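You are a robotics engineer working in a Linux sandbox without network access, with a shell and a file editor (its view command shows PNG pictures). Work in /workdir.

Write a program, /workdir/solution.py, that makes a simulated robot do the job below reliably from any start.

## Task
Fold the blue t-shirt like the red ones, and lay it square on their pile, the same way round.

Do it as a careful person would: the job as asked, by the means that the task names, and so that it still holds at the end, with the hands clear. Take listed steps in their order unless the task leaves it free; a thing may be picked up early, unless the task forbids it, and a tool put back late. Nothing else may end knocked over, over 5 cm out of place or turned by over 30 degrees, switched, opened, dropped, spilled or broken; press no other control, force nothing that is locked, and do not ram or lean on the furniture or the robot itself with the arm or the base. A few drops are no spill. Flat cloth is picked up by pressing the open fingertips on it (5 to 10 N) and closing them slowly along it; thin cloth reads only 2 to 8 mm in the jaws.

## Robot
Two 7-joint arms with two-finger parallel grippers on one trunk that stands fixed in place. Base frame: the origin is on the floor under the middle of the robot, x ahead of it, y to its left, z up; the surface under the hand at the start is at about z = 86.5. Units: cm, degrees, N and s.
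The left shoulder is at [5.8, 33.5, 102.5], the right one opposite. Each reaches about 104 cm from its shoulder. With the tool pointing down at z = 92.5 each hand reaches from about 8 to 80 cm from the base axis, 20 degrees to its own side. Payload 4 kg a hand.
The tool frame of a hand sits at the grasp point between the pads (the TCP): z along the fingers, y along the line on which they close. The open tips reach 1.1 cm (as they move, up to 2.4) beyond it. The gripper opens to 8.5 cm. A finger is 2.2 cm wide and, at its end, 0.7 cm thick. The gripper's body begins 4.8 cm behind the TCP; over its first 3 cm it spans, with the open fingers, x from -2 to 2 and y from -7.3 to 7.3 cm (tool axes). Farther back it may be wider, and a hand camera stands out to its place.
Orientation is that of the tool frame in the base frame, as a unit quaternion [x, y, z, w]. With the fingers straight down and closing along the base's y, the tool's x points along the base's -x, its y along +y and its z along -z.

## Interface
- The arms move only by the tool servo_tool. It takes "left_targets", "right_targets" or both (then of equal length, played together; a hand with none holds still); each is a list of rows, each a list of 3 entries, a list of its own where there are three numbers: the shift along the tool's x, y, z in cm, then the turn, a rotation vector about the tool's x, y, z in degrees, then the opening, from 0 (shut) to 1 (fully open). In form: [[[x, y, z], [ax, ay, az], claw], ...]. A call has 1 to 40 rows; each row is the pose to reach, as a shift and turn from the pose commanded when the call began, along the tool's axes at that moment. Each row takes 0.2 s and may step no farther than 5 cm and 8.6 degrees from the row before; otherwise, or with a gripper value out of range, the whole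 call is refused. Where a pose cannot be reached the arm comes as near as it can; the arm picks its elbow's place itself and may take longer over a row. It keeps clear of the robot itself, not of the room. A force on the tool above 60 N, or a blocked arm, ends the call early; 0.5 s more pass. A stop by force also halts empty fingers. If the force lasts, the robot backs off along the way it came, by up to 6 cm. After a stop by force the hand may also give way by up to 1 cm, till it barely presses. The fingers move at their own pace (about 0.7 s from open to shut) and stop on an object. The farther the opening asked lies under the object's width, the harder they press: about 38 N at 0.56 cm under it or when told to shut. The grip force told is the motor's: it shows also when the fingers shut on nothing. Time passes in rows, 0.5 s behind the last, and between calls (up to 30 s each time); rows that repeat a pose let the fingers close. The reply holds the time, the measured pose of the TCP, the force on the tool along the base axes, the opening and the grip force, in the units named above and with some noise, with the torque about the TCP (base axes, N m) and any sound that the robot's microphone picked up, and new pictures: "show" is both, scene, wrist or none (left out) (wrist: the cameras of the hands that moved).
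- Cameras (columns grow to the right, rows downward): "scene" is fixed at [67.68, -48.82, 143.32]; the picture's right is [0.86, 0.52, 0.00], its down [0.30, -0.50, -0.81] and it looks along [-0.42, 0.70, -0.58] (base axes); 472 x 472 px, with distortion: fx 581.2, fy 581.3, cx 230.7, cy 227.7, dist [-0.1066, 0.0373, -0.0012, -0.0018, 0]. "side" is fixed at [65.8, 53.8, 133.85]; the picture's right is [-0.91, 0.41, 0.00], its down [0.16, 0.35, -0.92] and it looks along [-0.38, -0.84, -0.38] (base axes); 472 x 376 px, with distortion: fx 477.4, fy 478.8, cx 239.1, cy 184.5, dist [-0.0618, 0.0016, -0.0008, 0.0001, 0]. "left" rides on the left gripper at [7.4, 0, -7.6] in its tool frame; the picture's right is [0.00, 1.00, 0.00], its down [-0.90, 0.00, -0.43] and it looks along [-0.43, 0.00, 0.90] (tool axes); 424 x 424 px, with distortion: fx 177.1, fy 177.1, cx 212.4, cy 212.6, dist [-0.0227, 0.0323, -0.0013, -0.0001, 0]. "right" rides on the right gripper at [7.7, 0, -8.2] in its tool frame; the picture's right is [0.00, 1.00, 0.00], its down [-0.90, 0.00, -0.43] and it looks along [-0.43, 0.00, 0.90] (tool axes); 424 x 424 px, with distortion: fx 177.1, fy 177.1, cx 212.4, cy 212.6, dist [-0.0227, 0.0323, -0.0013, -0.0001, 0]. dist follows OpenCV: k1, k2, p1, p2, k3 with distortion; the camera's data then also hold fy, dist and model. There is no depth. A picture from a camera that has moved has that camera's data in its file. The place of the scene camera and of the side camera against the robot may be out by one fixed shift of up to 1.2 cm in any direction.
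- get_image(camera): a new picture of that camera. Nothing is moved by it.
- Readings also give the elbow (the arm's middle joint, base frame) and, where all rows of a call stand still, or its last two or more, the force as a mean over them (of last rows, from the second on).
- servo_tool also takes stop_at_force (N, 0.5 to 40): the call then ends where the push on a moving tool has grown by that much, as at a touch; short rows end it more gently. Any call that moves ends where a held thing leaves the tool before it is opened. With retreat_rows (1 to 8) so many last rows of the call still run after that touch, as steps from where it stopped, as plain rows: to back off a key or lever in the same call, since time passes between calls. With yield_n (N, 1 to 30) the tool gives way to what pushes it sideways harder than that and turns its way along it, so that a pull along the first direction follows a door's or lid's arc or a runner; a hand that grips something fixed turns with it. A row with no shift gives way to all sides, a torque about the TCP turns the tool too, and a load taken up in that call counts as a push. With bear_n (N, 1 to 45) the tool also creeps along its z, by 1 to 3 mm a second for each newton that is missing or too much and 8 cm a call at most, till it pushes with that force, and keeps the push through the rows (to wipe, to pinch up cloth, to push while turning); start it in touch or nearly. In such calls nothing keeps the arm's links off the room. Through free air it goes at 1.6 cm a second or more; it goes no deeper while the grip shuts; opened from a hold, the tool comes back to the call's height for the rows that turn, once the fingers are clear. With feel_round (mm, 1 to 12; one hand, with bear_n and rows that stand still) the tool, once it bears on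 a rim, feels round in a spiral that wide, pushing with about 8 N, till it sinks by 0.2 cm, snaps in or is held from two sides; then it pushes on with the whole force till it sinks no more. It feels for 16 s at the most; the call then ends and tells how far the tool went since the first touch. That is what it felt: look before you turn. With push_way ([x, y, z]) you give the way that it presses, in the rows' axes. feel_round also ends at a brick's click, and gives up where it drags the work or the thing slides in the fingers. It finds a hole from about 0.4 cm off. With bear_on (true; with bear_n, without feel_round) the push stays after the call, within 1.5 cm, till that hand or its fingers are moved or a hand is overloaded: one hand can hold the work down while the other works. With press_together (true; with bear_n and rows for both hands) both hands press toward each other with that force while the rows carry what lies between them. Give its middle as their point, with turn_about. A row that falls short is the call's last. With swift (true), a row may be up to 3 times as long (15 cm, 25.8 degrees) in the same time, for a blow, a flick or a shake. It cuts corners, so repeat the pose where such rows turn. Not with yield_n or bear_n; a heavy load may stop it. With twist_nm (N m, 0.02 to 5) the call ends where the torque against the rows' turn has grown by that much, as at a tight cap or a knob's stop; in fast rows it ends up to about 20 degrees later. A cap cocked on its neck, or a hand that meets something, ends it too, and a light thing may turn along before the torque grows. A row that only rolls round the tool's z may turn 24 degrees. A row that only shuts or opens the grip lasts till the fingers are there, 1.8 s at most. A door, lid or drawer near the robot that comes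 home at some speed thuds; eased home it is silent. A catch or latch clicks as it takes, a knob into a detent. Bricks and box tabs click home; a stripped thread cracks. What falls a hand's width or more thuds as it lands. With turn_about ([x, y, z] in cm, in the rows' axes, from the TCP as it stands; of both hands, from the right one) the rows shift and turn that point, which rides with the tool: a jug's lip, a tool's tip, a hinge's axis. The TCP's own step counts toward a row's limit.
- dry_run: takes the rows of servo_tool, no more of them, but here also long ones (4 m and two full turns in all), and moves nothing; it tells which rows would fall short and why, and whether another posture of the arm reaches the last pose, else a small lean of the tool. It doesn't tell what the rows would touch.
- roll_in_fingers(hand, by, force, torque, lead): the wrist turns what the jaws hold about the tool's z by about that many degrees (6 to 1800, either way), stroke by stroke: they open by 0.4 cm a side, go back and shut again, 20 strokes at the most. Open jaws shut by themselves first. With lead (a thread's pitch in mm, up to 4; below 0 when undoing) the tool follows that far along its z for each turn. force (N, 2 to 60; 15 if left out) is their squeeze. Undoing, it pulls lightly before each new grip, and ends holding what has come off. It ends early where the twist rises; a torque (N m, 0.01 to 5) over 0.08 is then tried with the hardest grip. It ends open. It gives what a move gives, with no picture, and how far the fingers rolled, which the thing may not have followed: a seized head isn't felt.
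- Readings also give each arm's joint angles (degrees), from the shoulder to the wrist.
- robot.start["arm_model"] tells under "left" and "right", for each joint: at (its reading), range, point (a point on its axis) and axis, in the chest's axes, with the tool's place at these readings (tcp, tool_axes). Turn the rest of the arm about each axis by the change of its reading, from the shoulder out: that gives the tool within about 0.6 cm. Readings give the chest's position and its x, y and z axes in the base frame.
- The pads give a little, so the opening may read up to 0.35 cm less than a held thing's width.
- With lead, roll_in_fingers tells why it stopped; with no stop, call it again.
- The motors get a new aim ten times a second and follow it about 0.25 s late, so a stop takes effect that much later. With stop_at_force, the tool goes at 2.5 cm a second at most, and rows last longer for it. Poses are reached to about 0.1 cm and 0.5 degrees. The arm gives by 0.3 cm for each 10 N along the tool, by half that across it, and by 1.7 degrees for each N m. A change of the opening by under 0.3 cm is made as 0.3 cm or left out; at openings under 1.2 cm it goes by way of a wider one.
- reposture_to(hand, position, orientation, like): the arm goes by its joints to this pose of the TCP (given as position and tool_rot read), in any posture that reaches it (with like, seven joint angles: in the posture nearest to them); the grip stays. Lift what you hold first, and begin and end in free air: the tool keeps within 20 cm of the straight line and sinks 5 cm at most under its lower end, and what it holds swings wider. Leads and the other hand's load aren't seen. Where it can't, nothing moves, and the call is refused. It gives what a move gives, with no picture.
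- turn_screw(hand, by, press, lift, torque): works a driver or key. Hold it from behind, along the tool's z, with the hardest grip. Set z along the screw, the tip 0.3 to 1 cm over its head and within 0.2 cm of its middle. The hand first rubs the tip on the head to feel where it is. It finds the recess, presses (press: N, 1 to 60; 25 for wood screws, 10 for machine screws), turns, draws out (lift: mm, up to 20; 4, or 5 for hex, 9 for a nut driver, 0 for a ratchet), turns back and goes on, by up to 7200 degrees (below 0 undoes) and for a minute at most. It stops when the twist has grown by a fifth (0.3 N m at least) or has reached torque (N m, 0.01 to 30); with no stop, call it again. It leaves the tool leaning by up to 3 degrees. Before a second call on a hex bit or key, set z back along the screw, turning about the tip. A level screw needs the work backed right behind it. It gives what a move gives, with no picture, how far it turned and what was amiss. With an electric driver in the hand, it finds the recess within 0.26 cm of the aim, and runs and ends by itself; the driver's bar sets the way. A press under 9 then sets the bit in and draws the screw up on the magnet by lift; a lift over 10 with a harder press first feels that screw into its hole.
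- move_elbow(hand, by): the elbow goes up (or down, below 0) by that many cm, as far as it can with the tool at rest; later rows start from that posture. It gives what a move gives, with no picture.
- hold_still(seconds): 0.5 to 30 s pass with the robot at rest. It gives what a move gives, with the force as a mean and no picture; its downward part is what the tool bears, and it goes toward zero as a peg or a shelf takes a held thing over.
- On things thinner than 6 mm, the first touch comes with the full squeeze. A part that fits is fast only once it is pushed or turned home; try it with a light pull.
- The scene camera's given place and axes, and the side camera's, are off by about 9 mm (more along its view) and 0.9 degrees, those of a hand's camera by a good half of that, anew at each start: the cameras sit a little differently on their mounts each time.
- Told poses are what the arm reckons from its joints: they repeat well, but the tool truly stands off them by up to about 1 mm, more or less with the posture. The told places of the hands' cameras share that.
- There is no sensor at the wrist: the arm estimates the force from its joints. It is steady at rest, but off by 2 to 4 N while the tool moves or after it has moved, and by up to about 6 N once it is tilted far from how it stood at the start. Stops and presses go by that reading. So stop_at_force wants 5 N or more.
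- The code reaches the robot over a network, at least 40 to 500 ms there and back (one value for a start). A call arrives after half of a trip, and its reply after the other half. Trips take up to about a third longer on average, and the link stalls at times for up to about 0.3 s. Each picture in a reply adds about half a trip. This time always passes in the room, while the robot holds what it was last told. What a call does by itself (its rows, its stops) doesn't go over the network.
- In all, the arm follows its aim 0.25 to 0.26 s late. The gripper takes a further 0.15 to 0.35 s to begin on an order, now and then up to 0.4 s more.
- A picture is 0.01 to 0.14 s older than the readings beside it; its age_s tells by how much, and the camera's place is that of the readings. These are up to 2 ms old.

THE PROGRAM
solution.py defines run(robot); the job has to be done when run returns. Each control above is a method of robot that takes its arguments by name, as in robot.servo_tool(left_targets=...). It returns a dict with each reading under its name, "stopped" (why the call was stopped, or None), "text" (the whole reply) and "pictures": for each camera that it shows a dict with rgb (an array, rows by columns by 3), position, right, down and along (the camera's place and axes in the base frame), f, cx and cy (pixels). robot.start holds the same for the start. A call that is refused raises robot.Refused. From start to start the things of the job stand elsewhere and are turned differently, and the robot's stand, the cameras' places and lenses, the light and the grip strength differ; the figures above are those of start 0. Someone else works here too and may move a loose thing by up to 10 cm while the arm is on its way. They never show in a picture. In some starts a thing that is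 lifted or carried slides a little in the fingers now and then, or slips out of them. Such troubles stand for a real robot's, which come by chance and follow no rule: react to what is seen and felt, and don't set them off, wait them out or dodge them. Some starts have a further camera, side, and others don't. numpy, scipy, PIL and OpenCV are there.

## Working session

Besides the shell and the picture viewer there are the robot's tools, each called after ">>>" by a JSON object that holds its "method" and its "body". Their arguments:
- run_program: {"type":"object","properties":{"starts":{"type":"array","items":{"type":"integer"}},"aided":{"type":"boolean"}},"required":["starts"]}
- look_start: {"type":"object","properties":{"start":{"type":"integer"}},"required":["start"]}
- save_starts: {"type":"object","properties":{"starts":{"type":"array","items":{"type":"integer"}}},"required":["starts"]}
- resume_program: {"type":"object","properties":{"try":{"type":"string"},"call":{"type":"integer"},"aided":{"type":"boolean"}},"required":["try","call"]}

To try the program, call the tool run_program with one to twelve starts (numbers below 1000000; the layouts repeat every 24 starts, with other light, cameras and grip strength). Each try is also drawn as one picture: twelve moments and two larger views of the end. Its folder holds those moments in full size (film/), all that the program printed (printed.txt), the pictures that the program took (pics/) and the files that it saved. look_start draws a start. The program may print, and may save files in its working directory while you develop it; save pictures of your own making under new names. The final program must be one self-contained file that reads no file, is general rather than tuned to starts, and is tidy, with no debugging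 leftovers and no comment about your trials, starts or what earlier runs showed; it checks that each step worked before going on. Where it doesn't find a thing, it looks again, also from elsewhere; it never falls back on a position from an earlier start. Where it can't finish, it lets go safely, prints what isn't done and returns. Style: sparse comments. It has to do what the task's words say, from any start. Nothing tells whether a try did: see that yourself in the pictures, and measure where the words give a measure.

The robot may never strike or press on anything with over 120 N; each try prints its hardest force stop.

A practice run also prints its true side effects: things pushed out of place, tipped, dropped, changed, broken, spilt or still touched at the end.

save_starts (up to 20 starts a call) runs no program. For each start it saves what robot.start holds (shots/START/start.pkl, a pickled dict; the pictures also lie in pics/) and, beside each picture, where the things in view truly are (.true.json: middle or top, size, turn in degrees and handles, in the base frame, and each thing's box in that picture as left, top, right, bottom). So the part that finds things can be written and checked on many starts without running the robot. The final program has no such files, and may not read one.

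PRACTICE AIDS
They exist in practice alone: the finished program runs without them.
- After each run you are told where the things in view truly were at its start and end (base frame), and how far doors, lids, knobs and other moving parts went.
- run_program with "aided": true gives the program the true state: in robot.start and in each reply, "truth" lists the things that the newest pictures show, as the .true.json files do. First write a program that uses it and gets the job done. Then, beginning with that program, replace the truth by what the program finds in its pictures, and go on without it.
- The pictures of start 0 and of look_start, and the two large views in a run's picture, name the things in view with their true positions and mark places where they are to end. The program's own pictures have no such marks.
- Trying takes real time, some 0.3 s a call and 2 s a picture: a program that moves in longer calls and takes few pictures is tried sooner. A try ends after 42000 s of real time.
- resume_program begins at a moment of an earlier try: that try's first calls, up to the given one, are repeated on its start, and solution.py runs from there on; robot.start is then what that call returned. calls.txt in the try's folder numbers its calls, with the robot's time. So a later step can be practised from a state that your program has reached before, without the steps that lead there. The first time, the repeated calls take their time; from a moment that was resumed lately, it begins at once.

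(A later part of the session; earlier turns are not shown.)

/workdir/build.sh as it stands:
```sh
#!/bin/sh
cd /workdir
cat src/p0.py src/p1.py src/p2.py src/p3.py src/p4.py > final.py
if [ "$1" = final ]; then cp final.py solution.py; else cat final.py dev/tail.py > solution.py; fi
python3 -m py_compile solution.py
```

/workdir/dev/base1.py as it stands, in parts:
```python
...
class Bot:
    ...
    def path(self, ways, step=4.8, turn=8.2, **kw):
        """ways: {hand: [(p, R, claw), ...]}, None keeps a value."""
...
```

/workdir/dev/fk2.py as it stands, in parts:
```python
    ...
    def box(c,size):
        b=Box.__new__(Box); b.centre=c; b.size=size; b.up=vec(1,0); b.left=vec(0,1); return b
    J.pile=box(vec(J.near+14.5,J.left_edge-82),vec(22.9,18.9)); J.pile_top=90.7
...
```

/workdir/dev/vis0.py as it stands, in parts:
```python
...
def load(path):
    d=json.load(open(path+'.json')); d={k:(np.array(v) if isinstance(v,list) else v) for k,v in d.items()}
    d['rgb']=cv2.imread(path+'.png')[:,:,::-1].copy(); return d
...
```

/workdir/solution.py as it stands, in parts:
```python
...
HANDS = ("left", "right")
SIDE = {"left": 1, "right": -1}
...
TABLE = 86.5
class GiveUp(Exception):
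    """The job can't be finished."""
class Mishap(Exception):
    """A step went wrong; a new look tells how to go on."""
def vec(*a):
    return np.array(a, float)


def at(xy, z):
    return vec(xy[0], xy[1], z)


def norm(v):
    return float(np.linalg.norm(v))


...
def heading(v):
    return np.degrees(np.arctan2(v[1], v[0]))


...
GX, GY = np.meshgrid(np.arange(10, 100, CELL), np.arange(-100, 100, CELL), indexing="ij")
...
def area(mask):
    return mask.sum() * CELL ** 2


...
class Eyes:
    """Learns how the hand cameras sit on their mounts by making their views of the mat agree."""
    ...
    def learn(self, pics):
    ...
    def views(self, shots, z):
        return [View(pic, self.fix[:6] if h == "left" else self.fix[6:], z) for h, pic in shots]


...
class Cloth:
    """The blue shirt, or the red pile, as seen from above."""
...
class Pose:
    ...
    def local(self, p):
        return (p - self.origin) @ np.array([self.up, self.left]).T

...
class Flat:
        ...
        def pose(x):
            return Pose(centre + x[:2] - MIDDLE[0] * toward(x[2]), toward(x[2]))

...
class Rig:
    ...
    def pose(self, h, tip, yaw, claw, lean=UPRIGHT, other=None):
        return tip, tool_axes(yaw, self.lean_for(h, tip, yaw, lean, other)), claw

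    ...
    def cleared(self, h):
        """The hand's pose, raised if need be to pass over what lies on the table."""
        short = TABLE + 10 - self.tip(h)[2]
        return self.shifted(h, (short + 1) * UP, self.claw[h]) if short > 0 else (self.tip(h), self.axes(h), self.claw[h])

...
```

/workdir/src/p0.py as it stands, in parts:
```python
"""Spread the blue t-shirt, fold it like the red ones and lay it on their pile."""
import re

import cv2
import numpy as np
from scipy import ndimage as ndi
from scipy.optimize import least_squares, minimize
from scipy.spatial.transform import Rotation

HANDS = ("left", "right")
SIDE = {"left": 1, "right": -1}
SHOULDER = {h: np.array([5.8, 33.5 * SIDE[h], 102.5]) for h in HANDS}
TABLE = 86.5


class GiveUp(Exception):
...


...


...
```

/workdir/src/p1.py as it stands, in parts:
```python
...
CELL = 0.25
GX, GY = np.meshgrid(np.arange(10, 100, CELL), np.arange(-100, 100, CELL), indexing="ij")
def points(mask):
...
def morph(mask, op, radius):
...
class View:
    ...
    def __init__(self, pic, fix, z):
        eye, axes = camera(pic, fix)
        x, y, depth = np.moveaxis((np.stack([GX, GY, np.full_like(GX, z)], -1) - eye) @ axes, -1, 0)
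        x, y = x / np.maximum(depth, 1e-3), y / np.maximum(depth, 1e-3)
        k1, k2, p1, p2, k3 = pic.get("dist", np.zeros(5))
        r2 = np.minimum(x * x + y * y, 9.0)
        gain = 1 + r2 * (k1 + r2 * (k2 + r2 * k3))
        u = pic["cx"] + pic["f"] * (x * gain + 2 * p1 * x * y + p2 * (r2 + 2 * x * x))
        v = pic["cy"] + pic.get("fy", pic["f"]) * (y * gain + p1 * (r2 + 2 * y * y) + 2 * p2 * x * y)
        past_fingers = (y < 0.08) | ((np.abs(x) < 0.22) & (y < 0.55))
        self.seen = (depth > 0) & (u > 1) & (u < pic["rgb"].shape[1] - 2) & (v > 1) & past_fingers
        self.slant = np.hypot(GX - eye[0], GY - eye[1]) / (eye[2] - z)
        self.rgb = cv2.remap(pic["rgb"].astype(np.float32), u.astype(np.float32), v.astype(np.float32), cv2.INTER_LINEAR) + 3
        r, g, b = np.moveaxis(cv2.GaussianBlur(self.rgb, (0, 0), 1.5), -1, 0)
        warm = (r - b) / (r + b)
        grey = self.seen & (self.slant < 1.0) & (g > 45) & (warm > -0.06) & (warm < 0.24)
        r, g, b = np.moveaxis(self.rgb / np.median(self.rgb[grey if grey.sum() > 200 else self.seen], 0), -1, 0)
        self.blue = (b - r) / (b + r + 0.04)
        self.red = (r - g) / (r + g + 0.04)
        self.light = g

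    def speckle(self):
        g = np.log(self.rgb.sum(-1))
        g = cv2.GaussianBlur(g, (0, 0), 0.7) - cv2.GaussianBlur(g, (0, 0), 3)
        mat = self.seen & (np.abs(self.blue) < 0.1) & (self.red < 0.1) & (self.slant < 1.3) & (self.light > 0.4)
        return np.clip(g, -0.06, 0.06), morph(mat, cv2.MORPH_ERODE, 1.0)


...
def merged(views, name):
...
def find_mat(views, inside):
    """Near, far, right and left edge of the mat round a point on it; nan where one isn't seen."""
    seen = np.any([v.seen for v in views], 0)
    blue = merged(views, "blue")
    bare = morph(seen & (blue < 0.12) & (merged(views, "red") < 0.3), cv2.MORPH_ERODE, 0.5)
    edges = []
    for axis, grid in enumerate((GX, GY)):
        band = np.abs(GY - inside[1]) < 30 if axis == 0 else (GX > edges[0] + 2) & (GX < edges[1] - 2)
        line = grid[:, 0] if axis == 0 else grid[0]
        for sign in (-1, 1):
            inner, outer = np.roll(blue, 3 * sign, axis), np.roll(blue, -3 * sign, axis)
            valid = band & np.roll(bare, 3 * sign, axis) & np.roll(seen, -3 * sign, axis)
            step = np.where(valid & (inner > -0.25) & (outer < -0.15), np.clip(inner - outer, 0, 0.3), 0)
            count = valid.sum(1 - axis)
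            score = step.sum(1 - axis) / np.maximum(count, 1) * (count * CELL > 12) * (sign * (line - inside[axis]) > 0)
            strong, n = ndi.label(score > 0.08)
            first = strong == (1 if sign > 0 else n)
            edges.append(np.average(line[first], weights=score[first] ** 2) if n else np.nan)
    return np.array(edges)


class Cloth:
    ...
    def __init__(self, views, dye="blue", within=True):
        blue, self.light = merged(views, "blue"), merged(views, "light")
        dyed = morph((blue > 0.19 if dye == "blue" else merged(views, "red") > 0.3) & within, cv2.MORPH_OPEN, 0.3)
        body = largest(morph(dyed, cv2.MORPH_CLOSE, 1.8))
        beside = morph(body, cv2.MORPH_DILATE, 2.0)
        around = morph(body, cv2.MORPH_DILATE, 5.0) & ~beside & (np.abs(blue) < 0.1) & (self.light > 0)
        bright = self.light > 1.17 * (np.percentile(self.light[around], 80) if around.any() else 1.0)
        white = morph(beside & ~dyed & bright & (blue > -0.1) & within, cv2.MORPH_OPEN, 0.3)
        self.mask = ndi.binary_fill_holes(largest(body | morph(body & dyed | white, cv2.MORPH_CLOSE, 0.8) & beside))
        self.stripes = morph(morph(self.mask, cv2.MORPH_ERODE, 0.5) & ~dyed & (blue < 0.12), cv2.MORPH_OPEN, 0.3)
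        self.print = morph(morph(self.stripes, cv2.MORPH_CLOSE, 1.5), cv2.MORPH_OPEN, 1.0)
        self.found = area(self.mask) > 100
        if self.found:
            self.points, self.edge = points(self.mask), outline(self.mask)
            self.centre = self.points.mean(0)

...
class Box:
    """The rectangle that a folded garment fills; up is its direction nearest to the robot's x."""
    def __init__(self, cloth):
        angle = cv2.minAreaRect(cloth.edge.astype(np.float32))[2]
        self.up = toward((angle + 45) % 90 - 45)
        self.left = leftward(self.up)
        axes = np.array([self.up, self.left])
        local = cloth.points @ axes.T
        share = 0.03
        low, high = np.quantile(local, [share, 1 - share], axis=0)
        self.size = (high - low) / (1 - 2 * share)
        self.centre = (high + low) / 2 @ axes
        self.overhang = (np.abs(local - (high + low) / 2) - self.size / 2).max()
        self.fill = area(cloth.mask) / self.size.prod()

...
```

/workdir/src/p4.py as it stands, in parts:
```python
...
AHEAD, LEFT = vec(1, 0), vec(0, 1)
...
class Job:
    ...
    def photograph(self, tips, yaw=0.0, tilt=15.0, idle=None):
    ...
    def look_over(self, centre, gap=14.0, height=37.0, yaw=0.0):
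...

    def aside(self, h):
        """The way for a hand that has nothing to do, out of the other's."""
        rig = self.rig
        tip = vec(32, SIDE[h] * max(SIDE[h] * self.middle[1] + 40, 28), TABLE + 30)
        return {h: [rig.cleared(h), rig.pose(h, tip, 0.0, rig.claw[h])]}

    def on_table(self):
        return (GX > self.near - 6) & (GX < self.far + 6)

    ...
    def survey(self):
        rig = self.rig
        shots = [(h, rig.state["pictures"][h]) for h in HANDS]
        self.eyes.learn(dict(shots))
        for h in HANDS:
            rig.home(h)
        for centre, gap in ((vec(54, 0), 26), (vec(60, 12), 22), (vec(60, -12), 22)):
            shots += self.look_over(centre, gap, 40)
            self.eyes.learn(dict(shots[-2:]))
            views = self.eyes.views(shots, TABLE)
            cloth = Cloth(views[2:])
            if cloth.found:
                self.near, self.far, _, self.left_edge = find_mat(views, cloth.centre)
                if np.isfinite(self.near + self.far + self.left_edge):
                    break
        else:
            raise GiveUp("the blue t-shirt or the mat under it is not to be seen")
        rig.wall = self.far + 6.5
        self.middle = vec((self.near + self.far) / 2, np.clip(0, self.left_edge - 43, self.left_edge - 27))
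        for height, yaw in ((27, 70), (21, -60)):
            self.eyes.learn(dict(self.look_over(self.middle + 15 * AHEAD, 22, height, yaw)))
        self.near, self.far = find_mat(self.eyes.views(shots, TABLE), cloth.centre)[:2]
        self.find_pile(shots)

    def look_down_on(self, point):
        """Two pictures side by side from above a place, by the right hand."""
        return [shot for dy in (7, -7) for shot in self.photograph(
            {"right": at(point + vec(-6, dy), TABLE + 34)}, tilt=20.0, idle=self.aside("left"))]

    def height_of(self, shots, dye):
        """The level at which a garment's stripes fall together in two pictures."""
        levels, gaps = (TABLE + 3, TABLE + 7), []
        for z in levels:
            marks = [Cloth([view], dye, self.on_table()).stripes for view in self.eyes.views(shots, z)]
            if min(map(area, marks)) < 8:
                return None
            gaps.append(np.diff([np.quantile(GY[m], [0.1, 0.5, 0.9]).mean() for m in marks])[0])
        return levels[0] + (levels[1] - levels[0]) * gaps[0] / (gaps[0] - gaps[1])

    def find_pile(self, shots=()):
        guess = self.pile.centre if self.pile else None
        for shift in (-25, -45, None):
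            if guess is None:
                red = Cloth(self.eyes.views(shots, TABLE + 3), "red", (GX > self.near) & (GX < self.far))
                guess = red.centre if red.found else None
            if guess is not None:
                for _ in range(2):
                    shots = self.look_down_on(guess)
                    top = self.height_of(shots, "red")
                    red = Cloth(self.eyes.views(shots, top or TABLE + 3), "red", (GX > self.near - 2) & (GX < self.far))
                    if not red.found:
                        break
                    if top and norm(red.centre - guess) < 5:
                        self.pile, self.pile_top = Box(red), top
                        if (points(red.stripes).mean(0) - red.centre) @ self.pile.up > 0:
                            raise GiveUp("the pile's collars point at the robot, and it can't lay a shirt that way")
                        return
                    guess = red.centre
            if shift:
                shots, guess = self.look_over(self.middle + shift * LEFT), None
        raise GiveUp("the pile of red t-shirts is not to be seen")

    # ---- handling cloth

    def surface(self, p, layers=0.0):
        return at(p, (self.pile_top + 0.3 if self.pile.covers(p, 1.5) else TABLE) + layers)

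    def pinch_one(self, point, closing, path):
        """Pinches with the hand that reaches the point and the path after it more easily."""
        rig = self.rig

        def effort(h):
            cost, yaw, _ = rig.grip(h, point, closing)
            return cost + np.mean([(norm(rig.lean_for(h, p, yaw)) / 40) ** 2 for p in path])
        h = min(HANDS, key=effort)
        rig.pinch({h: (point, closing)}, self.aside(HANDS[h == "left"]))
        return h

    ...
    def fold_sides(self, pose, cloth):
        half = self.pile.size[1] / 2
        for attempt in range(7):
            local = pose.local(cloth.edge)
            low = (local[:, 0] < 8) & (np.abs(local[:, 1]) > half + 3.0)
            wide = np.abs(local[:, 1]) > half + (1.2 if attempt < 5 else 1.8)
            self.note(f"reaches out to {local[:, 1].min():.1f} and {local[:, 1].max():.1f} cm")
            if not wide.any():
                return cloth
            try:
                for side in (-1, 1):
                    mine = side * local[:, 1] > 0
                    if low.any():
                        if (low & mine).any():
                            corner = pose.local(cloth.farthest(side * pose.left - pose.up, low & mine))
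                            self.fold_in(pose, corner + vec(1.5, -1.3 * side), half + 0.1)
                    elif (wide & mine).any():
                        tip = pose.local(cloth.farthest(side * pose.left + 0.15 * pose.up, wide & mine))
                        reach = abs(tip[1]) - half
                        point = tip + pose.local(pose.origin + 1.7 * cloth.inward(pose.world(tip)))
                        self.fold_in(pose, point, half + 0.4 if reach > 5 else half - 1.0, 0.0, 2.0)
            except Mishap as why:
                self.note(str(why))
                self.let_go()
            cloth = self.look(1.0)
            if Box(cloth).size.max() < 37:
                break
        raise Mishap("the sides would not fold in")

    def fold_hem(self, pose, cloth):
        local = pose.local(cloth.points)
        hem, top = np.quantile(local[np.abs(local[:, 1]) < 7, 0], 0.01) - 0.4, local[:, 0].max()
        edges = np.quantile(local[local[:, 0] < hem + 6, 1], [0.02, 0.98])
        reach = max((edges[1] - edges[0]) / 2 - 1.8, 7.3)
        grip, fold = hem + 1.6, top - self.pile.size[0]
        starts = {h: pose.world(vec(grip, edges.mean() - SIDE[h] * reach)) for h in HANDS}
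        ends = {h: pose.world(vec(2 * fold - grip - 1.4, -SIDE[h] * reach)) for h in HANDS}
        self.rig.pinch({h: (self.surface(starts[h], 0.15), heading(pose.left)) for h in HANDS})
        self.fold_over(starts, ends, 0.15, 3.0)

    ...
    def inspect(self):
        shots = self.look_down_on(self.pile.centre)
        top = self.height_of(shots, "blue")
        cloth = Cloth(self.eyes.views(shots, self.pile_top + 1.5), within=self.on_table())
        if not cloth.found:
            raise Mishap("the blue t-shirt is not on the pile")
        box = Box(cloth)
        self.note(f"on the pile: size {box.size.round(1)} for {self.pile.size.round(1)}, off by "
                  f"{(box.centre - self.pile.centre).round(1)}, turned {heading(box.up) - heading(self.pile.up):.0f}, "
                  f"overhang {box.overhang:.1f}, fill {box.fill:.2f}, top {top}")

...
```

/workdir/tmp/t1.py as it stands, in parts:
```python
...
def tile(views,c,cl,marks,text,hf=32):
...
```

>>> {"method": "run_program", "body": {"starts": [22,10,47,24], "aided": true}}

```text
start 22: the program ran to its end; ended at 71 s after 21 calls; force stops 0; side effects: none; picture: runs/010_start22/film.png
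truly, at the start (base frame, cm): small blue t-shirt middle [60.2, 38.3, 90.0], its own corners (two of the hem, then the upper outer ends) [[64.8, 38.6, 86.8], [60.7, 39.4, 86.6], [55.9, 45.6, 86.6], [61.7, 27.9, 86.6]], the middle of its top edge [54.8, 37.0, 87.1], 21% lying open; folded red t-shirt middle [54.5, -14.0, 89.6], turned -89.0 degrees; folded red t-shirt middle [55.5, -13.6, 87.5], turned -91.0 degrees
truly, at the end (base frame, cm): small blue t-shirt middle [60.2, 38.3, 90.0], its own corners (two of the hem, then the upper outer ends) [[64.8, 38.6, 86.8], [60.7, 39.4, 86.6], [55.9, 45.6, 86.6], [61.7, 27.9, 86.6]], the middle of its top edge [54.8, 37.0, 87.1], 21% lying open; folded red t-shirt middle [54.5, -14.0, 89.6], turned -89.0 degrees; folded red t-shirt middle [55.5, -13.6, 87.5], turned -91.0 degrees
truly, parts that move: top left linen drawer slides from 0 (shut) to 328 (open) mm: 0 at the start, 0 to 0 on the way, 0 at the end; iron heat dial turns from 0 (shut) to 270 (open) degrees: 0 at the start, 0 to 0 on the way, 0 at the end
Not done: the blue t-shirt is not folded on the pile; the pile of red t-shirts is not to be seen.

start 10: the program ran to its end; ended at 73 s after 20 calls; force stops 0; side effects: none; picture: runs/010_start10/film.png
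truly, at the start (base frame, cm): small blue t-shirt middle [48.5, 58.7, 90.0], its own corners (two of the hem, then the upper outer ends) [[53.1, 58.4, 86.8], [49.2, 59.8, 86.6], [45.3, 66.6, 86.6], [48.6, 48.3, 86.6]], the middle of its top edge [43.0, 58.3, 87.1], 20% lying open; folded red t-shirt middle [47.0, -4.0, 89.6], turned -89.0 degrees; folded red t-shirt middle [48.0, -3.6, 87.5], turned -92.0 degrees
truly, at the end (base frame, cm): small blue t-shirt middle [48.5, 58.7, 90.0], its own corners (two of the hem, then the upper outer ends) [[53.1, 58.4, 86.8], [49.2, 59.8, 86.6], [45.3, 66.6, 86.6], [48.6, 48.3, 86.6]], the middle of its top edge [43.0, 58.3, 87.1], 20% lying open; folded red t-shirt middle [47.0, -4.0, 89.6], turned -89.0 degrees; folded red t-shirt middle [48.0, -3.6, 87.5], turned -92.0 degrees
truly, parts that move: iron heat dial turns from 0 (shut) to 270 (open) degrees: 0 at the start, 0 to 0 on the way, 0 at the end; top left linen drawer slides from 0 (shut) to 328 (open) mm: 0 at the start, 0 to 0 on the way, 0 at the end
Not done: the blue t-shirt is not folded on the pile; the pile of red t-shirts is not to be seen.

start 47: the program ran to its end; ended at 82 s after 21 calls; force stops 0; side effects: none; picture: runs/010_start47/film.png
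truly, at the start (base frame, cm): small blue t-shirt middle [52.6, 17.4, 90.0], its own corners (two of the hem, then the upper outer ends) [[57.0, 16.1, 86.8], [53.5, 18.3, 86.6], [51.2, 25.8, 86.6], [50.3, 7.2, 86.6]], the middle of its top edge [47.1, 18.2, 87.1], 20% lying open
truly, at the end (base frame, cm): small blue t-shirt middle [52.6, 17.4, 90.0], its own corners (two of the hem, then the upper outer ends) [[57.0, 16.1, 86.8], [53.5, 18.3, 86.6], [51.2, 25.8, 86.6], [50.3, 7.2, 86.6]], the middle of its top edge [47.1, 18.2, 87.1], 20% lying open; folded red t-shirt middle [54.5, -44.0, 89.6], turned -89.0 degrees; folded red t-shirt middle [55.5, -43.6, 87.5], turned -91.0 degrees
truly, parts that move: iron heat dial turns from 0 (shut) to 270 (open) degrees: 0 at the start, 0 to 0 on the way, 0 at the end
Not done: the blue t-shirt is not folded on the pile; the pile of red t-shirts is not to be seen.

start 24: the program ran to its end; ended at 34 s after 7 calls; force stops 0; side effects: none; picture: runs/010_start24/film.png
truly, at the start (base frame, cm): small blue t-shirt middle [54.0, -6.5, 90.0], its own corners (two of the hem, then the upper outer ends) [[58.6, -6.9, 86.8], [54.7, -5.4, 86.6], [50.9, 1.4, 86.6], [53.9, -17.0, 86.6]], the middle of its top edge [48.5, -6.9, 87.1], 21% lying open
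truly, at the end (base frame, cm): small blue t-shirt middle [54.0, -6.5, 90.0], its own corners (two of the hem, then the upper outer ends) [[58.6, -6.9, 86.8], [54.7, -5.4, 86.6], [50.9, 1.4, 86.6], [53.9, -17.0, 86.6]], the middle of its top edge [48.5, -6.9, 87.1], 21% lying open
Not done: the blue t-shirt is not folded on the pile; stopped in row 17 (right hand): the arm was blocked (hand on the other arm); the commanded pose is now the measured one.
```

```bash
cd /workdir; cat > dev/rec.py <<'E'
import pickle,sys,numpy as np
sys.path[:0]=['/workdir','/workdir/dev']
def read(run):
    out=[]
    with open(f'/workdir/runs/{run}/rec.pkl','rb') as f:
        while True:
            try: out.append(pickle.load(f))
            except EOFError: return out
class End(BaseException): pass
class Replay:
    """gives back the recorded replies, whatever is asked"""
    class Refused(Exception): pass
    def __init__(s,run,upto=10**9): s.rec=read(run)[:upto+1]; s.start=s.rec[0][2]; s.i=0
    def __getattr__(s,name):
        def call(**a):
            s.i+=1
            if s.i>=len(s.rec) or s.rec[s.i][0]!=name: raise End(f'{s.i} {name}')
            return s.rec[s.i][2]
        return call
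def looks(run):
    """(call number, time, [(hand, picture)], truth) of every call with hand pictures"""
    out=[]
    for i,(n,a,r) in enumerate(read(run)):
        p=[(h,r['pictures'][h]) for h in('left','right') if h in (r.get('pictures') or {})]
        if p: out.append((i,r['t'],p,r.get('truth')))
    return out
E
cut -c1-250 runs/010_start24/log.txt; cut -c1-220 runs/010_start22/log.txt | tail -18
cat > tmp/t5.py <<'E'
import sys;sys.path[:0]=['.','dev','tmp']
from t1 import tile
from solution import *
import rec
rows=[]
for run in ('010_start22','010_start10','010_start47'):
    L=rec.looks(run);E=Eyes()
    for l in L[:4]: E.learn(dict(l[2]))
    shots=[s for l in L[4:6] for s in l[2] if s[0]=='right'];print([l[0] for l in L],E.fix.round(2))
    row=[]
    for vs in (E.views(shots[:1],89.5),E.views(shots[1:],89.5),E.views(shots,90.7)):
        cl=Cloth(vs,'red',(GX>30)&(GX<80));print(area(cl.mask),area(cl.stripes),cl.centre)
        cl.print=cl.stripes
        row.append(cv2.resize(tile(vs,cl.centre,cl,[],[],hf=20),None,fx=2,fy=2))
    rows.append(np.hstack(row))
cv2.imwrite('tmp/a.png',np.vstack(rows))
E
python3 tmp/t5.py
```

```text
0 start t 0.0 real 0  | l [35.33, 12.99, 115.93] F[0.0, 0.0, 0.0] o8.53 q[23, 6, -13, 79, 1, 95, 144] | r [34.02, -16.11, 119.06] F[0.0, 0.0, 0.0] o8.53 q[36, 2, 6, 78, 0, 100, 150] 
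1 reposture_to t 8.1 real 29  | l [39.94, 21.99, 120.41] F[-1.1, -0.2, -1.3] o8.53 q[21, 7, 4, 70, 0, 103, 1] | r [34.02, -16.1, 119.06] F[-0.2, -0.1, 0.1] o8.53 q[36, 2, 6, 78, 0, 100, 150] 
2 reposture_to t 16.4 real 60  | l [39.95, 21.98, 120.4] F[-0.7, 0.0, -0.9] o8.53 q[21, 7, 4, 70, 0, 103, 1] | r [40.0, -21.99, 120.42] F[0.3, 1.5, 0.1] o8.53 q[21, 7, 4, 70, -1, 103, 2] 
3 servo_tool t 17.9 real 68  | l [37.43, 25.99, 128.96] F[1.5, -0.6, -1.5] o8.53 q[21, -5, 4, 68, 5, 103, -15] | r [37.33, -26.04, 128.89] F[-0.4, 2.7, 1.3] o8.53 q[21, -5, 4, 68, 5, 102, -15] 
4 servo_tool t 21.7 real 83  | l [56.41, 18.14, 115.85] F[0.3, 0.9, -0.4] o8.53 q[21, 19, 3, 65, 4, 82, -88] | r [56.27, -25.85, 115.94] F[-0.4, 1.7, 0.1] o8.53 q[14, 16, 7, 69, 0, 81, -78] 
5 servo_tool t 26.1 real 98  | l [56.24, 18.09, 109.82] F[0.0, 0.7, -1.2] o8.53 q[7, 20, -19, 76, 13, 72, 34] | r [56.36, -25.97, 109.88] F[-0.8, 2.5, 1.0] o8.53 q[0, 17, -13, 79, 7, 70, 46] 
6 servo_tool t 31.0 real 118 stopped in row 17 (right hand): the arm was blocked (hand on the other arm); the commanded pose is now the measured one | l [30.89, 41.74, 119.12] F[2.3, 3.1, -1.4] o8.48 q[-13, -7, 2, 87, 4, 100, 13] | r [39.81, 36.98, 1
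7 servo_tool t 34.4 real 129  | l [30.89, 41.53, 119.13] F[0.6, 1.3, 0.4] o3.79 q[-12, -7, 1, 87, 5, 100, 12] | r [40.11, 36.84, 119.77] F[1.5, 1.0, 1.8] o3.79 q[70, 37, -3, 45, 26, 56, -77] 
4 servo_tool t 19.4 real 75  | l [43.39, 33.99, 128.84] F[-1.1, -1.2, -0.9] o8.51 q[5, 2, 7, 62, -1, 102, 2] | r [43.35, -10.06, 128.76] F[-0.6, -1.1, -0.8] o8.51 q[32, 14, -10, 47, 13, 108, -36] 
5 servo_tool t 23.1 real 89  | l [61.41, 47.04, 115.96] F[-1.8, -0.2, -1.3] o8.51 q[-4, 26, 25, 54, -17, 87, -46] | r [61.25, 2.78, 115.81] F[0.9, -0.6, -1.9] o8.51 q[37, 37, 3, 36, 6, 87, -105] 
6 servo_tool t 27.6 real 107  | l [61.47, 47.08, 109.81] F[-0.1, -0.1, 0.3] o8.51 q[-18, 26, -2, 66, -4, 74, 77] | r [61.34, 3.14, 109.85] F[0.1, -0.2, -2.5] o8.51 q[33, 42, -15, 40, 22, 87, 18] 
7 servo_tool t 31.6 real 123  | l [31.99, 65.1, 119.05] F[-0.1, 0.4, -1.2] o8.51 q[-39, 14, 18, 64, -4, 103, 55] | r [49.59, -6.4, 122.6] F[0.7, -1.8, -1.6] o8.51 q[35, 17, -6, 57, 14, 90, -38] 
8 servo_tool t 33.2 real 130  | l [32.0, 65.07, 118.93] F[0.2, -0.2, 0.3] o8.51 q[-39, 14, 18, 64, -4, 102, 55] | r [49.44, -20.6, 122.91] F[0.3, -1.0, -1.7] o8.51 q[19, 6, -2, 69, 7, 86, -20] 
9 servo_tool t 35.6 real 139  | l [32.03, 65.02, 118.94] F[-0.4, 0.0, -1.1] o8.51 q[-39, 14, 18, 64, -4, 102, 55] | r [49.48, -6.54, 122.78] F[-1.5, -0.5, 0.1] o8.51 q[34, 17, -7, 56, 15, 92, -38] 
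10 servo_tool t 37.1 real 144  | l [32.04, 65.15, 118.91] F[-0.4, -0.8, 0.0] o8.51 q[-39, 15, 18, 64, -4, 102, 56] | r [49.44, -20.58, 122.88] F[0.7, -0.9, -0.1] o8.51 q[18, 6, -2, 70, 7, 85, -20] 
11 servo_tool t 41.3 real 160  | l [46.51, 14.06, 126.05] F[-1.6, 0.6, -1.1] o8.51 q[17, 13, -20, 55, 13, 100, -32] | r [46.42, -13.77, 125.69] F[-0.5, -0.7, -0.9] o8.51 q[27, 12, -6, 56, 10, 99, -30] 
12 servo_tool t 45.3 real 171  | l [32.11, 65.11, 119.03] F[-1.0, 1.1, 1.3] o8.51 q[-38, 15, 19, 63, -5, 103, 56] | r [49.5, -6.45, 122.84] F[-0.7, -1.2, -0.6] o8.51 q[34, 18, -7, 55, 15, 92, -38] 
13 servo_tool t 47.6 real 179  | l [31.87, 65.22, 118.98] F[0.6, -0.4, 0.1] o8.51 q[-38, 15, 19, 64, -5, 103, 56] | r [49.43, -20.39, 122.8] F[0.6, 0.9, -0.9] o8.51 q[19, 6, -3, 70, 8, 85, -21] 
14 servo_tool t 50.0 real 189  | l [32.05, 64.98, 118.91] F[0.3, 1.7, -0.2] o8.51 q[-38, 14, 19, 64, -5, 102, 56] | r [49.44, -6.69, 122.83] F[1.0, -0.6, -0.8] o8.51 q[34, 17, -8, 56, 16, 92, -38] 
15 servo_tool t 52.2 real 199  | l [31.98, 65.2, 118.96] F[-0.4, -0.3, -1.1] o8.51 q[-38, 15, 19, 63, -5, 103, 56] | r [49.46, -20.25, 122.72] F[0.1, -1.5, -0.8] o8.51 q[18, 7, -4, 70, 7, 85, -21] 
16 servo_tool t 57.2 real 221  | l [46.82, -5.52, 125.77] F[-1.1, -1.6, -0.3] o8.51 q[41, 29, -24, 34, 27, 103, -51] | r [46.45, -33.85, 125.88] F[-0.5, -0.9, 0.6] o8.51 q[3, 4, 6, 64, -1, 96, 2] 
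17 servo_tool t 62.0 real 242  | l [31.87, 64.8, 118.82] F[0.5, 0.5, -2.5] o8.51 q[-39, 14, 18, 64, -4, 102, 55] | r [49.44, -6.63, 122.78] F[0.0, -1.6, -1.5] o8.51 q[33, 17, -9, 56, 16, 92, -39] 
18 servo_tool t 64.2 real 253  | l [31.89, 65.18, 118.93] F[-1.4, -1.5, -1.6] o8.51 q[-39, 15, 18, 64, -5, 103, 56] | r [49.49, -20.29, 122.68] F[1.1, -0.4, -0.4] o8.51 q[18, 7, -4, 70, 8, 85, -21] 
19 servo_tool t 66.8 real 266  | l [32.0, 65.08, 118.93] F[-0.5, 0.6, -0.7] o8.51 q[-39, 14, 18, 64, -4, 102, 55] | r [49.36, -6.56, 122.87] F[0.5, -0.6, 0.4] o8.51 q[33, 17, -10, 56, 16, 91, -39] 
20 servo_tool t 68.2 real 273  | l [31.99, 65.09, 118.92] F[0.2, -0.5, -1.3] o8.51 q[-39, 14, 18, 64, -4, 102, 55] | r [49.28, -20.62, 122.84] F[0.9, -1.8, -1.2] o8.51 q[16, 6, -5, 70, 8, 85, -20] 
21 servo_tool t 70.9 real 285  | l [32.0, 65.11, 118.96] F[-0.1, -0.1, -0.3] o3.83 q[-39, 15, 18, 64, -5, 103, 56] | r [49.36, -20.62, 122.83] F[0.2, -0.8, -1.2] o3.8 q[16, 6, -5, 70, 8, 85, -20] 
[0, 3, 4, 5, 6, 7, 8, 9, 10, 11, 12, 13, 14, 15, 16, 17, 18, 19, 20] [ 0.49  0.03  0.07  0.26  0.31  0.11  0.56  0.12 -0.03  0.12 -0.45 -0.02]
252.25 0.0 [ 58.11967294 -13.38268087]
300.25 9.375 [ 56.21617402 -13.4984388 ]
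286.0625 9.0 [ 56.09782609 -13.39316146]
[0, 3, 4, 5, 6, 7, 8, 9, 10, 11, 12, 13, 14, 15, 16, 17, 18, 19] [-0.04  0.42  0.66  0.37  0.76 -0.03 -0.32 -0.19 -0.51 -0.61 -0.65 -0.23]
296.75 6.125 [48.74636689 -3.37068239]
281.875 0.0 [49.05055432 -3.5213969 ]
281.75 3.8125 [48.79264641 -3.38692325]
[0, 3, 4, 5, 6, 7, 8, 9, 10, 11, 12, 13, 14, 15, 16, 17, 18, 19, 20] [ 0.56  0.32  0.71  0.7  -0.28 -0.17 -0.17  0.14 -1.15 -0.02 -0.86  0.03]
234.5625 2.4375 [ 56.54030109 -40.96656009]
292.9375 5.5625 [ 56.44068701 -43.43631321]
279.5625 6.125 [ 56.33964901 -43.2334004 ]
```

View /workdir/tmp/a.png

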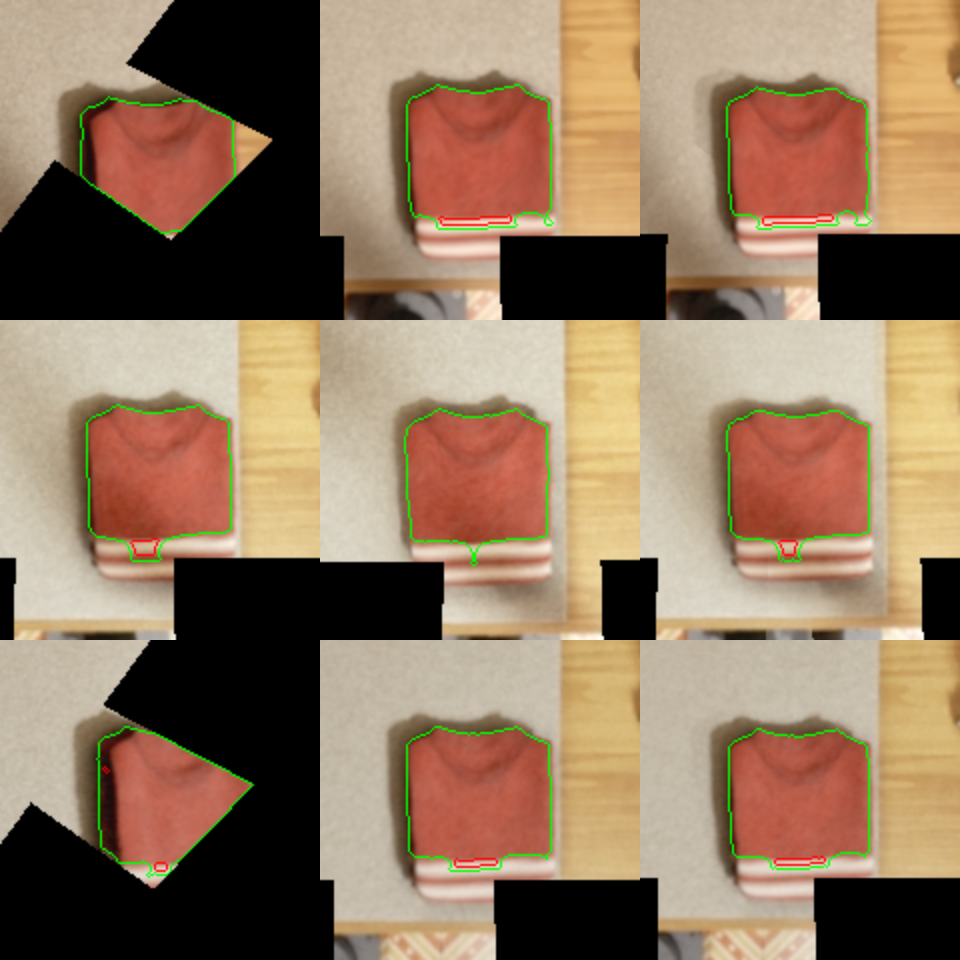

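```bash
cd /workdir; python3 - <<'E'
s=open('src/p1.py').read()
s=s.replace("self.red = (r - g) / (r + g + 0.04)","self.red = (r - 2 * g + b) / (r + g + b + 0.06) * (r > b)")
s=s.replace("(np.abs(self.blue) < 0.1) & (self.red < 0.1) &","(np.abs(self.blue) < 0.1) &")
s=s.replace('''(merged(views, "red") < 0.3)''','''(merged(views, "red") < 0.1)''')
s=s.replace('''else merged(views, "red") > 0.3) & within''','''else merged(views, "red") > 0.06) & within''')
open('src/p1.py','w').write(s)
s=open('src/p4.py').read()
a=s.index('    def aside(self'); b=s.index('    def on_table')
s=s[:a]+'''    def aside(self, busy, places):
        """The way for the other hand, clear of the places where the busy one will go."""
        rig, h = self.rig, HANDS[busy == "left"]
        y = SIDE[h] * np.clip(max(SIDE[h] * p[1] for p in places) + 36, 28, 75)
        return {h: [rig.cleared(h), rig.pose(h, vec(32, min(y, self.left_edge + 15), TABLE + 30), 0.0, rig.claw[h])]}

'''+s[b:]
a=s.index('    def look_down_on'); b=s.index('    # ---- handling cloth')
s=s[:a]+'''    def look_down_on(self, point):
        """Two pictures by the right hand, from over the near and the far end of a folded shirt."""
        return [shot for dx, tilt in ((-9, 18), (-1, -5)) for shot in self.photograph(
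            {"right": at(point + dx * AHEAD, TABLE + 24)}, tilt=tilt, idle=self.aside("right", [point]))]

    def height_of(self, shots, cloth):
        """The level at which two pictures of a garment's top agree best."""
        core = morph(cloth.mask, cv2.MORPH_ERODE, 2.0)
        levels, scores = TABLE + np.arange(1, 12.1, 0.5), []
        for z in levels:
            a, b = self.eyes.views(shots, z)
            both = core & a.seen & b.seen
            scores.append(np.corrcoef(a.light[both], b.light[both])[0, 1] if area(both) > 40 else 0.0)
        k = np.clip(np.argmax(scores), 1, len(levels) - 2)
        low, best, high = scores[k - 1:k + 2]
        return levels[k] + 0.25 * np.clip((low - high) / (low - 2 * best + high - 1e-9), -2, 2)

    def find_pile(self, shots=()):
        within = (GX > self.near - 1) & (GX < self.far) & (GY < self.left_edge - 3)
        guess = self.pile.centre if self.pile else None
        for shift in (-25, -45, None):
            if guess is None:
                red = Cloth(self.eyes.views(shots, TABLE + 3), "red", within)
                guess = red.centre if red.found else None
            for _ in range(0 if guess is None else 3):
                shots = self.look_down_on(guess)
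                red = Cloth(self.eyes.views(shots, TABLE + 4), "red", within)
                if not red.found:
                    break
                if norm(red.centre - guess) < 3.5:
                    self.pile_top = self.height_of(shots, red)
                    red = Cloth(self.eyes.views(shots, self.pile_top - 0.5), "red", within)
                    self.pile = Box(red)
                    if red.stripes.any() and (points(red.stripes).mean(0) - red.centre) @ self.pile.up > 0:
                        raise GiveUp("the pile's collars point at the robot, and it can't lay a shirt that way")
                    return
                guess = red.centre
            if shift:
                shots, guess = self.look_over(self.middle + shift * LEFT), None
        raise GiveUp("the pile of red t-shirts is not to be seen")

'''+s[b:]
s=s.replace('''self.aside(HANDS[h == "left"]))''','''self.aside(h, [point, *path]))''')
s=s.replace('''        top = self.height_of(shots, "blue")
        cloth = Cloth(self.eyes.views(shots, self.pile_top + 1.5), within=self.on_table())
        if not cloth.found:
            raise Mishap("the blue t-shirt is not on the pile")
''','''        cloth = Cloth(self.eyes.views(shots, self.pile_top + 1.5), within=self.on_table())
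        if not cloth.found:
            raise Mishap("the blue t-shirt is not on the pile")
        top = self.height_of(shots, cloth)
''')
s=s.replace('top {top}")','top {top:.1f}")')
s=s.replace('''        self.near, self.far = find_mat(self.eyes.views(shots, TABLE), cloth.centre)[:2]
''','')
open('src/p4.py','w').write(s)
E
./build.sh
cat > tmp/t5.py <<'E'
import sys;sys.path[:0]=['.','dev','tmp']
from t1 import tile
from solution import *
import rec
rows=[]
for run in ('010_start22','010_start10','010_start47','010_start24'):
    L=rec.looks(run);E=Eyes()
    for l in L[:2]: E.learn(dict(l[2]))
    sh=[s for l in L[:2] for s in l[2]];vs=E.views(sh,TABLE);c=Cloth(vs[2:]);m=find_mat(vs,c.centre) if c.found else None;print(run,c.found,m)
    n=3 if run[-2:]=='22' else 2
    for l in L[2:n+2]: E.learn(dict(l[2]))
    sh=[s for l in L[:n] for s in l[2]];vs=E.views(sh,TABLE);m=find_mat(vs,c.centre);print(m)
    w=(GX>m[0]-1)&(GX<m[1])&(GY<m[3]-3)
    row=[]
    for vs in (E.views(sh,89.5),E.views([s for l in L[n+2:n+4] for s in l[2] if s[0]=='right'] or sh,90.2)):
        cl=Cloth(vs,'red',w);b=Box(cl);print(area(cl.mask),area(cl.stripes),cl.centre,b.centre,b.size,heading(b.up))
        cl.print=cl.stripes
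        row.append(cv2.resize(tile(vs,cl.centre,cl,[],[],hf=20),None,fx=2,fy=2))
    rows.append(np.vstack(row))
cv2.imwrite('tmp/a.png',np.hstack(rows))
E
python3 tmp/t5.py
```

```text
010_start22 True [39.78740916         nan         nan         nan]
[39.86317307 86.05915063 -2.944007   67.88295769]
390.6875 42.0625 [ 54.30427132 -13.74144137] [ 54.125 -13.625] [21.54255319 18.35106383] 0.0
382.9375 40.4375 [ 54.35404766 -13.77195202] [ 54.20837713 -13.77920828] [21.12794389 18.15565294] 1.4688007831573486
010_start10 True [29.76934917 75.63594732  6.86998149 77.90480613]
[29.88252665 75.48029578  6.87159158 77.56611605]
408.5625 39.375 [46.75007649 -3.41590179] [46.625 -3.375] [21.54255319 18.88297872] 0.0
382.0625 38.6875 [46.68632423 -3.71028955] [46.5441599  -3.68639601] [21.2609102  18.01298884] 1.432096242904663
010_start47 True [39.93860259         nan         nan         nan]
[39.94126569         nan         nan         nan]Traceback (most recent call last):
  File "/workdir/tmp/t5.py", line 16, in <module>
    cl=Cloth(vs,'red',w);b=Box(cl);print(area(cl.mask),area(cl.stripes),cl.centre,b.centre,b.size,heading(b.up))
                           ~~~^^^^
  File "/workdir/solution.py", line 257, in __init__
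    angle = cv2.minAreaRect(cloth.edge.astype(np.float32))[2]
                            ^^^^^^^^^^
AttributeError: 'Cloth' object has no attribute 'edge'
```

View /workdir/tmp/a.png

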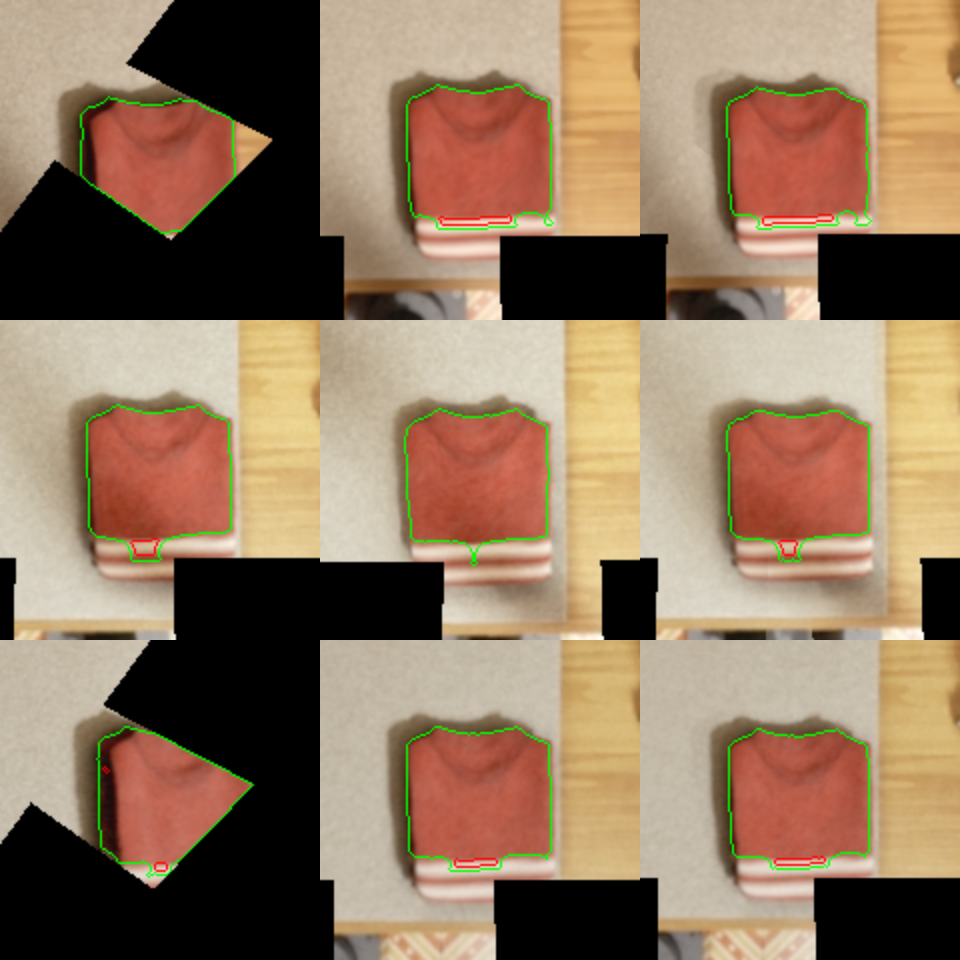

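```bash
cd /workdir; python3 - <<'E'
s=open('src/p1.py').read()
s=s.replace('''        self.centre = (high + low) / 2 @ axes
''','''        self.centre = (high + low) / 2 @ axes
        self.length = np.ptp(local[:, 0]) + CELL
''')
open('src/p1.py','w').write(s)
s=open('src/p4.py').read()
s=s.replace("((vec(54, 0), 26), (vec(60, 12), 22), (vec(60, -12), 22))","((vec(60, 2), 24), (vec(66, 12), 20), (vec(52, -12), 22))")
s=s.replace("top - self.pile.size[0]","top - self.pile.length")
s=s.replace("half = self.pile.size[1] / 2\n","half = self.pile.size[1] / 2 + 0.3\n")
open('src/p4.py','w').write(s)
s=open('dev/fk2.py').read()
s=s.replace("b.size=size;","b.size=size; b.length=22.5;")
open('dev/fk2.py','w').write(s)
E
./build.sh; python3 dev/fk2.py 0 22 | cut -c1-400
cat > tmp/t5.py <<'E'
import sys;sys.path[:0]=['.','dev','tmp']
from solution import *
import rec
for run in ('010_start22','010_start10','010_start47','010_start24'):
    R=rec.Replay(run);J=Job(R)
    try: J.survey();print(run,J.near,J.far,J.left_edge,J.pile.centre,J.pile.size,J.pile.length,J.pile_top)
    except (rec.End,Mishap) as e: print(run,'end',e,J.near,J.far,J.left_edge,[np.round(a,1) for a in R.rec[min(R.i,len(R.rec)-1)][1].get('right_targets',[[[0]]])[-1][0]])
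E
python3 tmp/t5.py
```

```text
== 0 (35, 28)
home:0.0/99  wide:0.0/44  cal:0.0/44  pile:0.0/44  look:0.0/28  drag:0.0/28  look:0.0/26  stretch:0.0/28  look:0.0/28  SS:0.0/28  look:0.0/28  HH:0.0/27  look:0.0/28  hems:0.0/28  look:0.0/28  sleeves:0.0/22  look:0.0/23  hem:0.0/15  pile:0.0/15  look:0.0/28  stack:0.0/20  pile:0.0/22   t 202.0
== 22 (40, 68)
home:0.0/99  wide:0.0/44  cal:0.0/43  pile:0.0/42  look:0.0/31  drag:0.0/31  look:0.0/31  stretch:0.0/31  look:0.0/31  SS:0.0/31  look:0.0/31  HH:0.0/29  look:0.0/31  hems:0.0/31  look:0.0/31  sleeves:0.0/31  look:0.0/31  hem:0.0/15  pile:0.0/15  look:0.0/31  stack:0.0/17  pile:0.0/18   t 200.0
010_start22 39.915009191050466 86.27737591075068 68.08811491353757 [ 54.16237117 -13.78859697] [21.40056071 18.26324308] 22.661747442142648 90.08360443540384
010_start10 29.769349165331928 75.6359473183494 77.90480612737343 [46.5  -3.75] [22.34042553 18.61702128] 23.5 88.5
010_start47 39.95441099248364 86.37810598563989 38.03160705980913 [ 54.25  -43.625] [20.74468085 17.81914894] 22.0 90.96107731622654
010_start24 end stopped in row 17 (right hand): the arm was blocked (hand on the other arm); the commanded pose is now the measured one 34.85502458798772 81.10026386808187 23.090327195930488 [np.float64(51.4), np.float64(-45.3), np.float64(-15.9)]
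```

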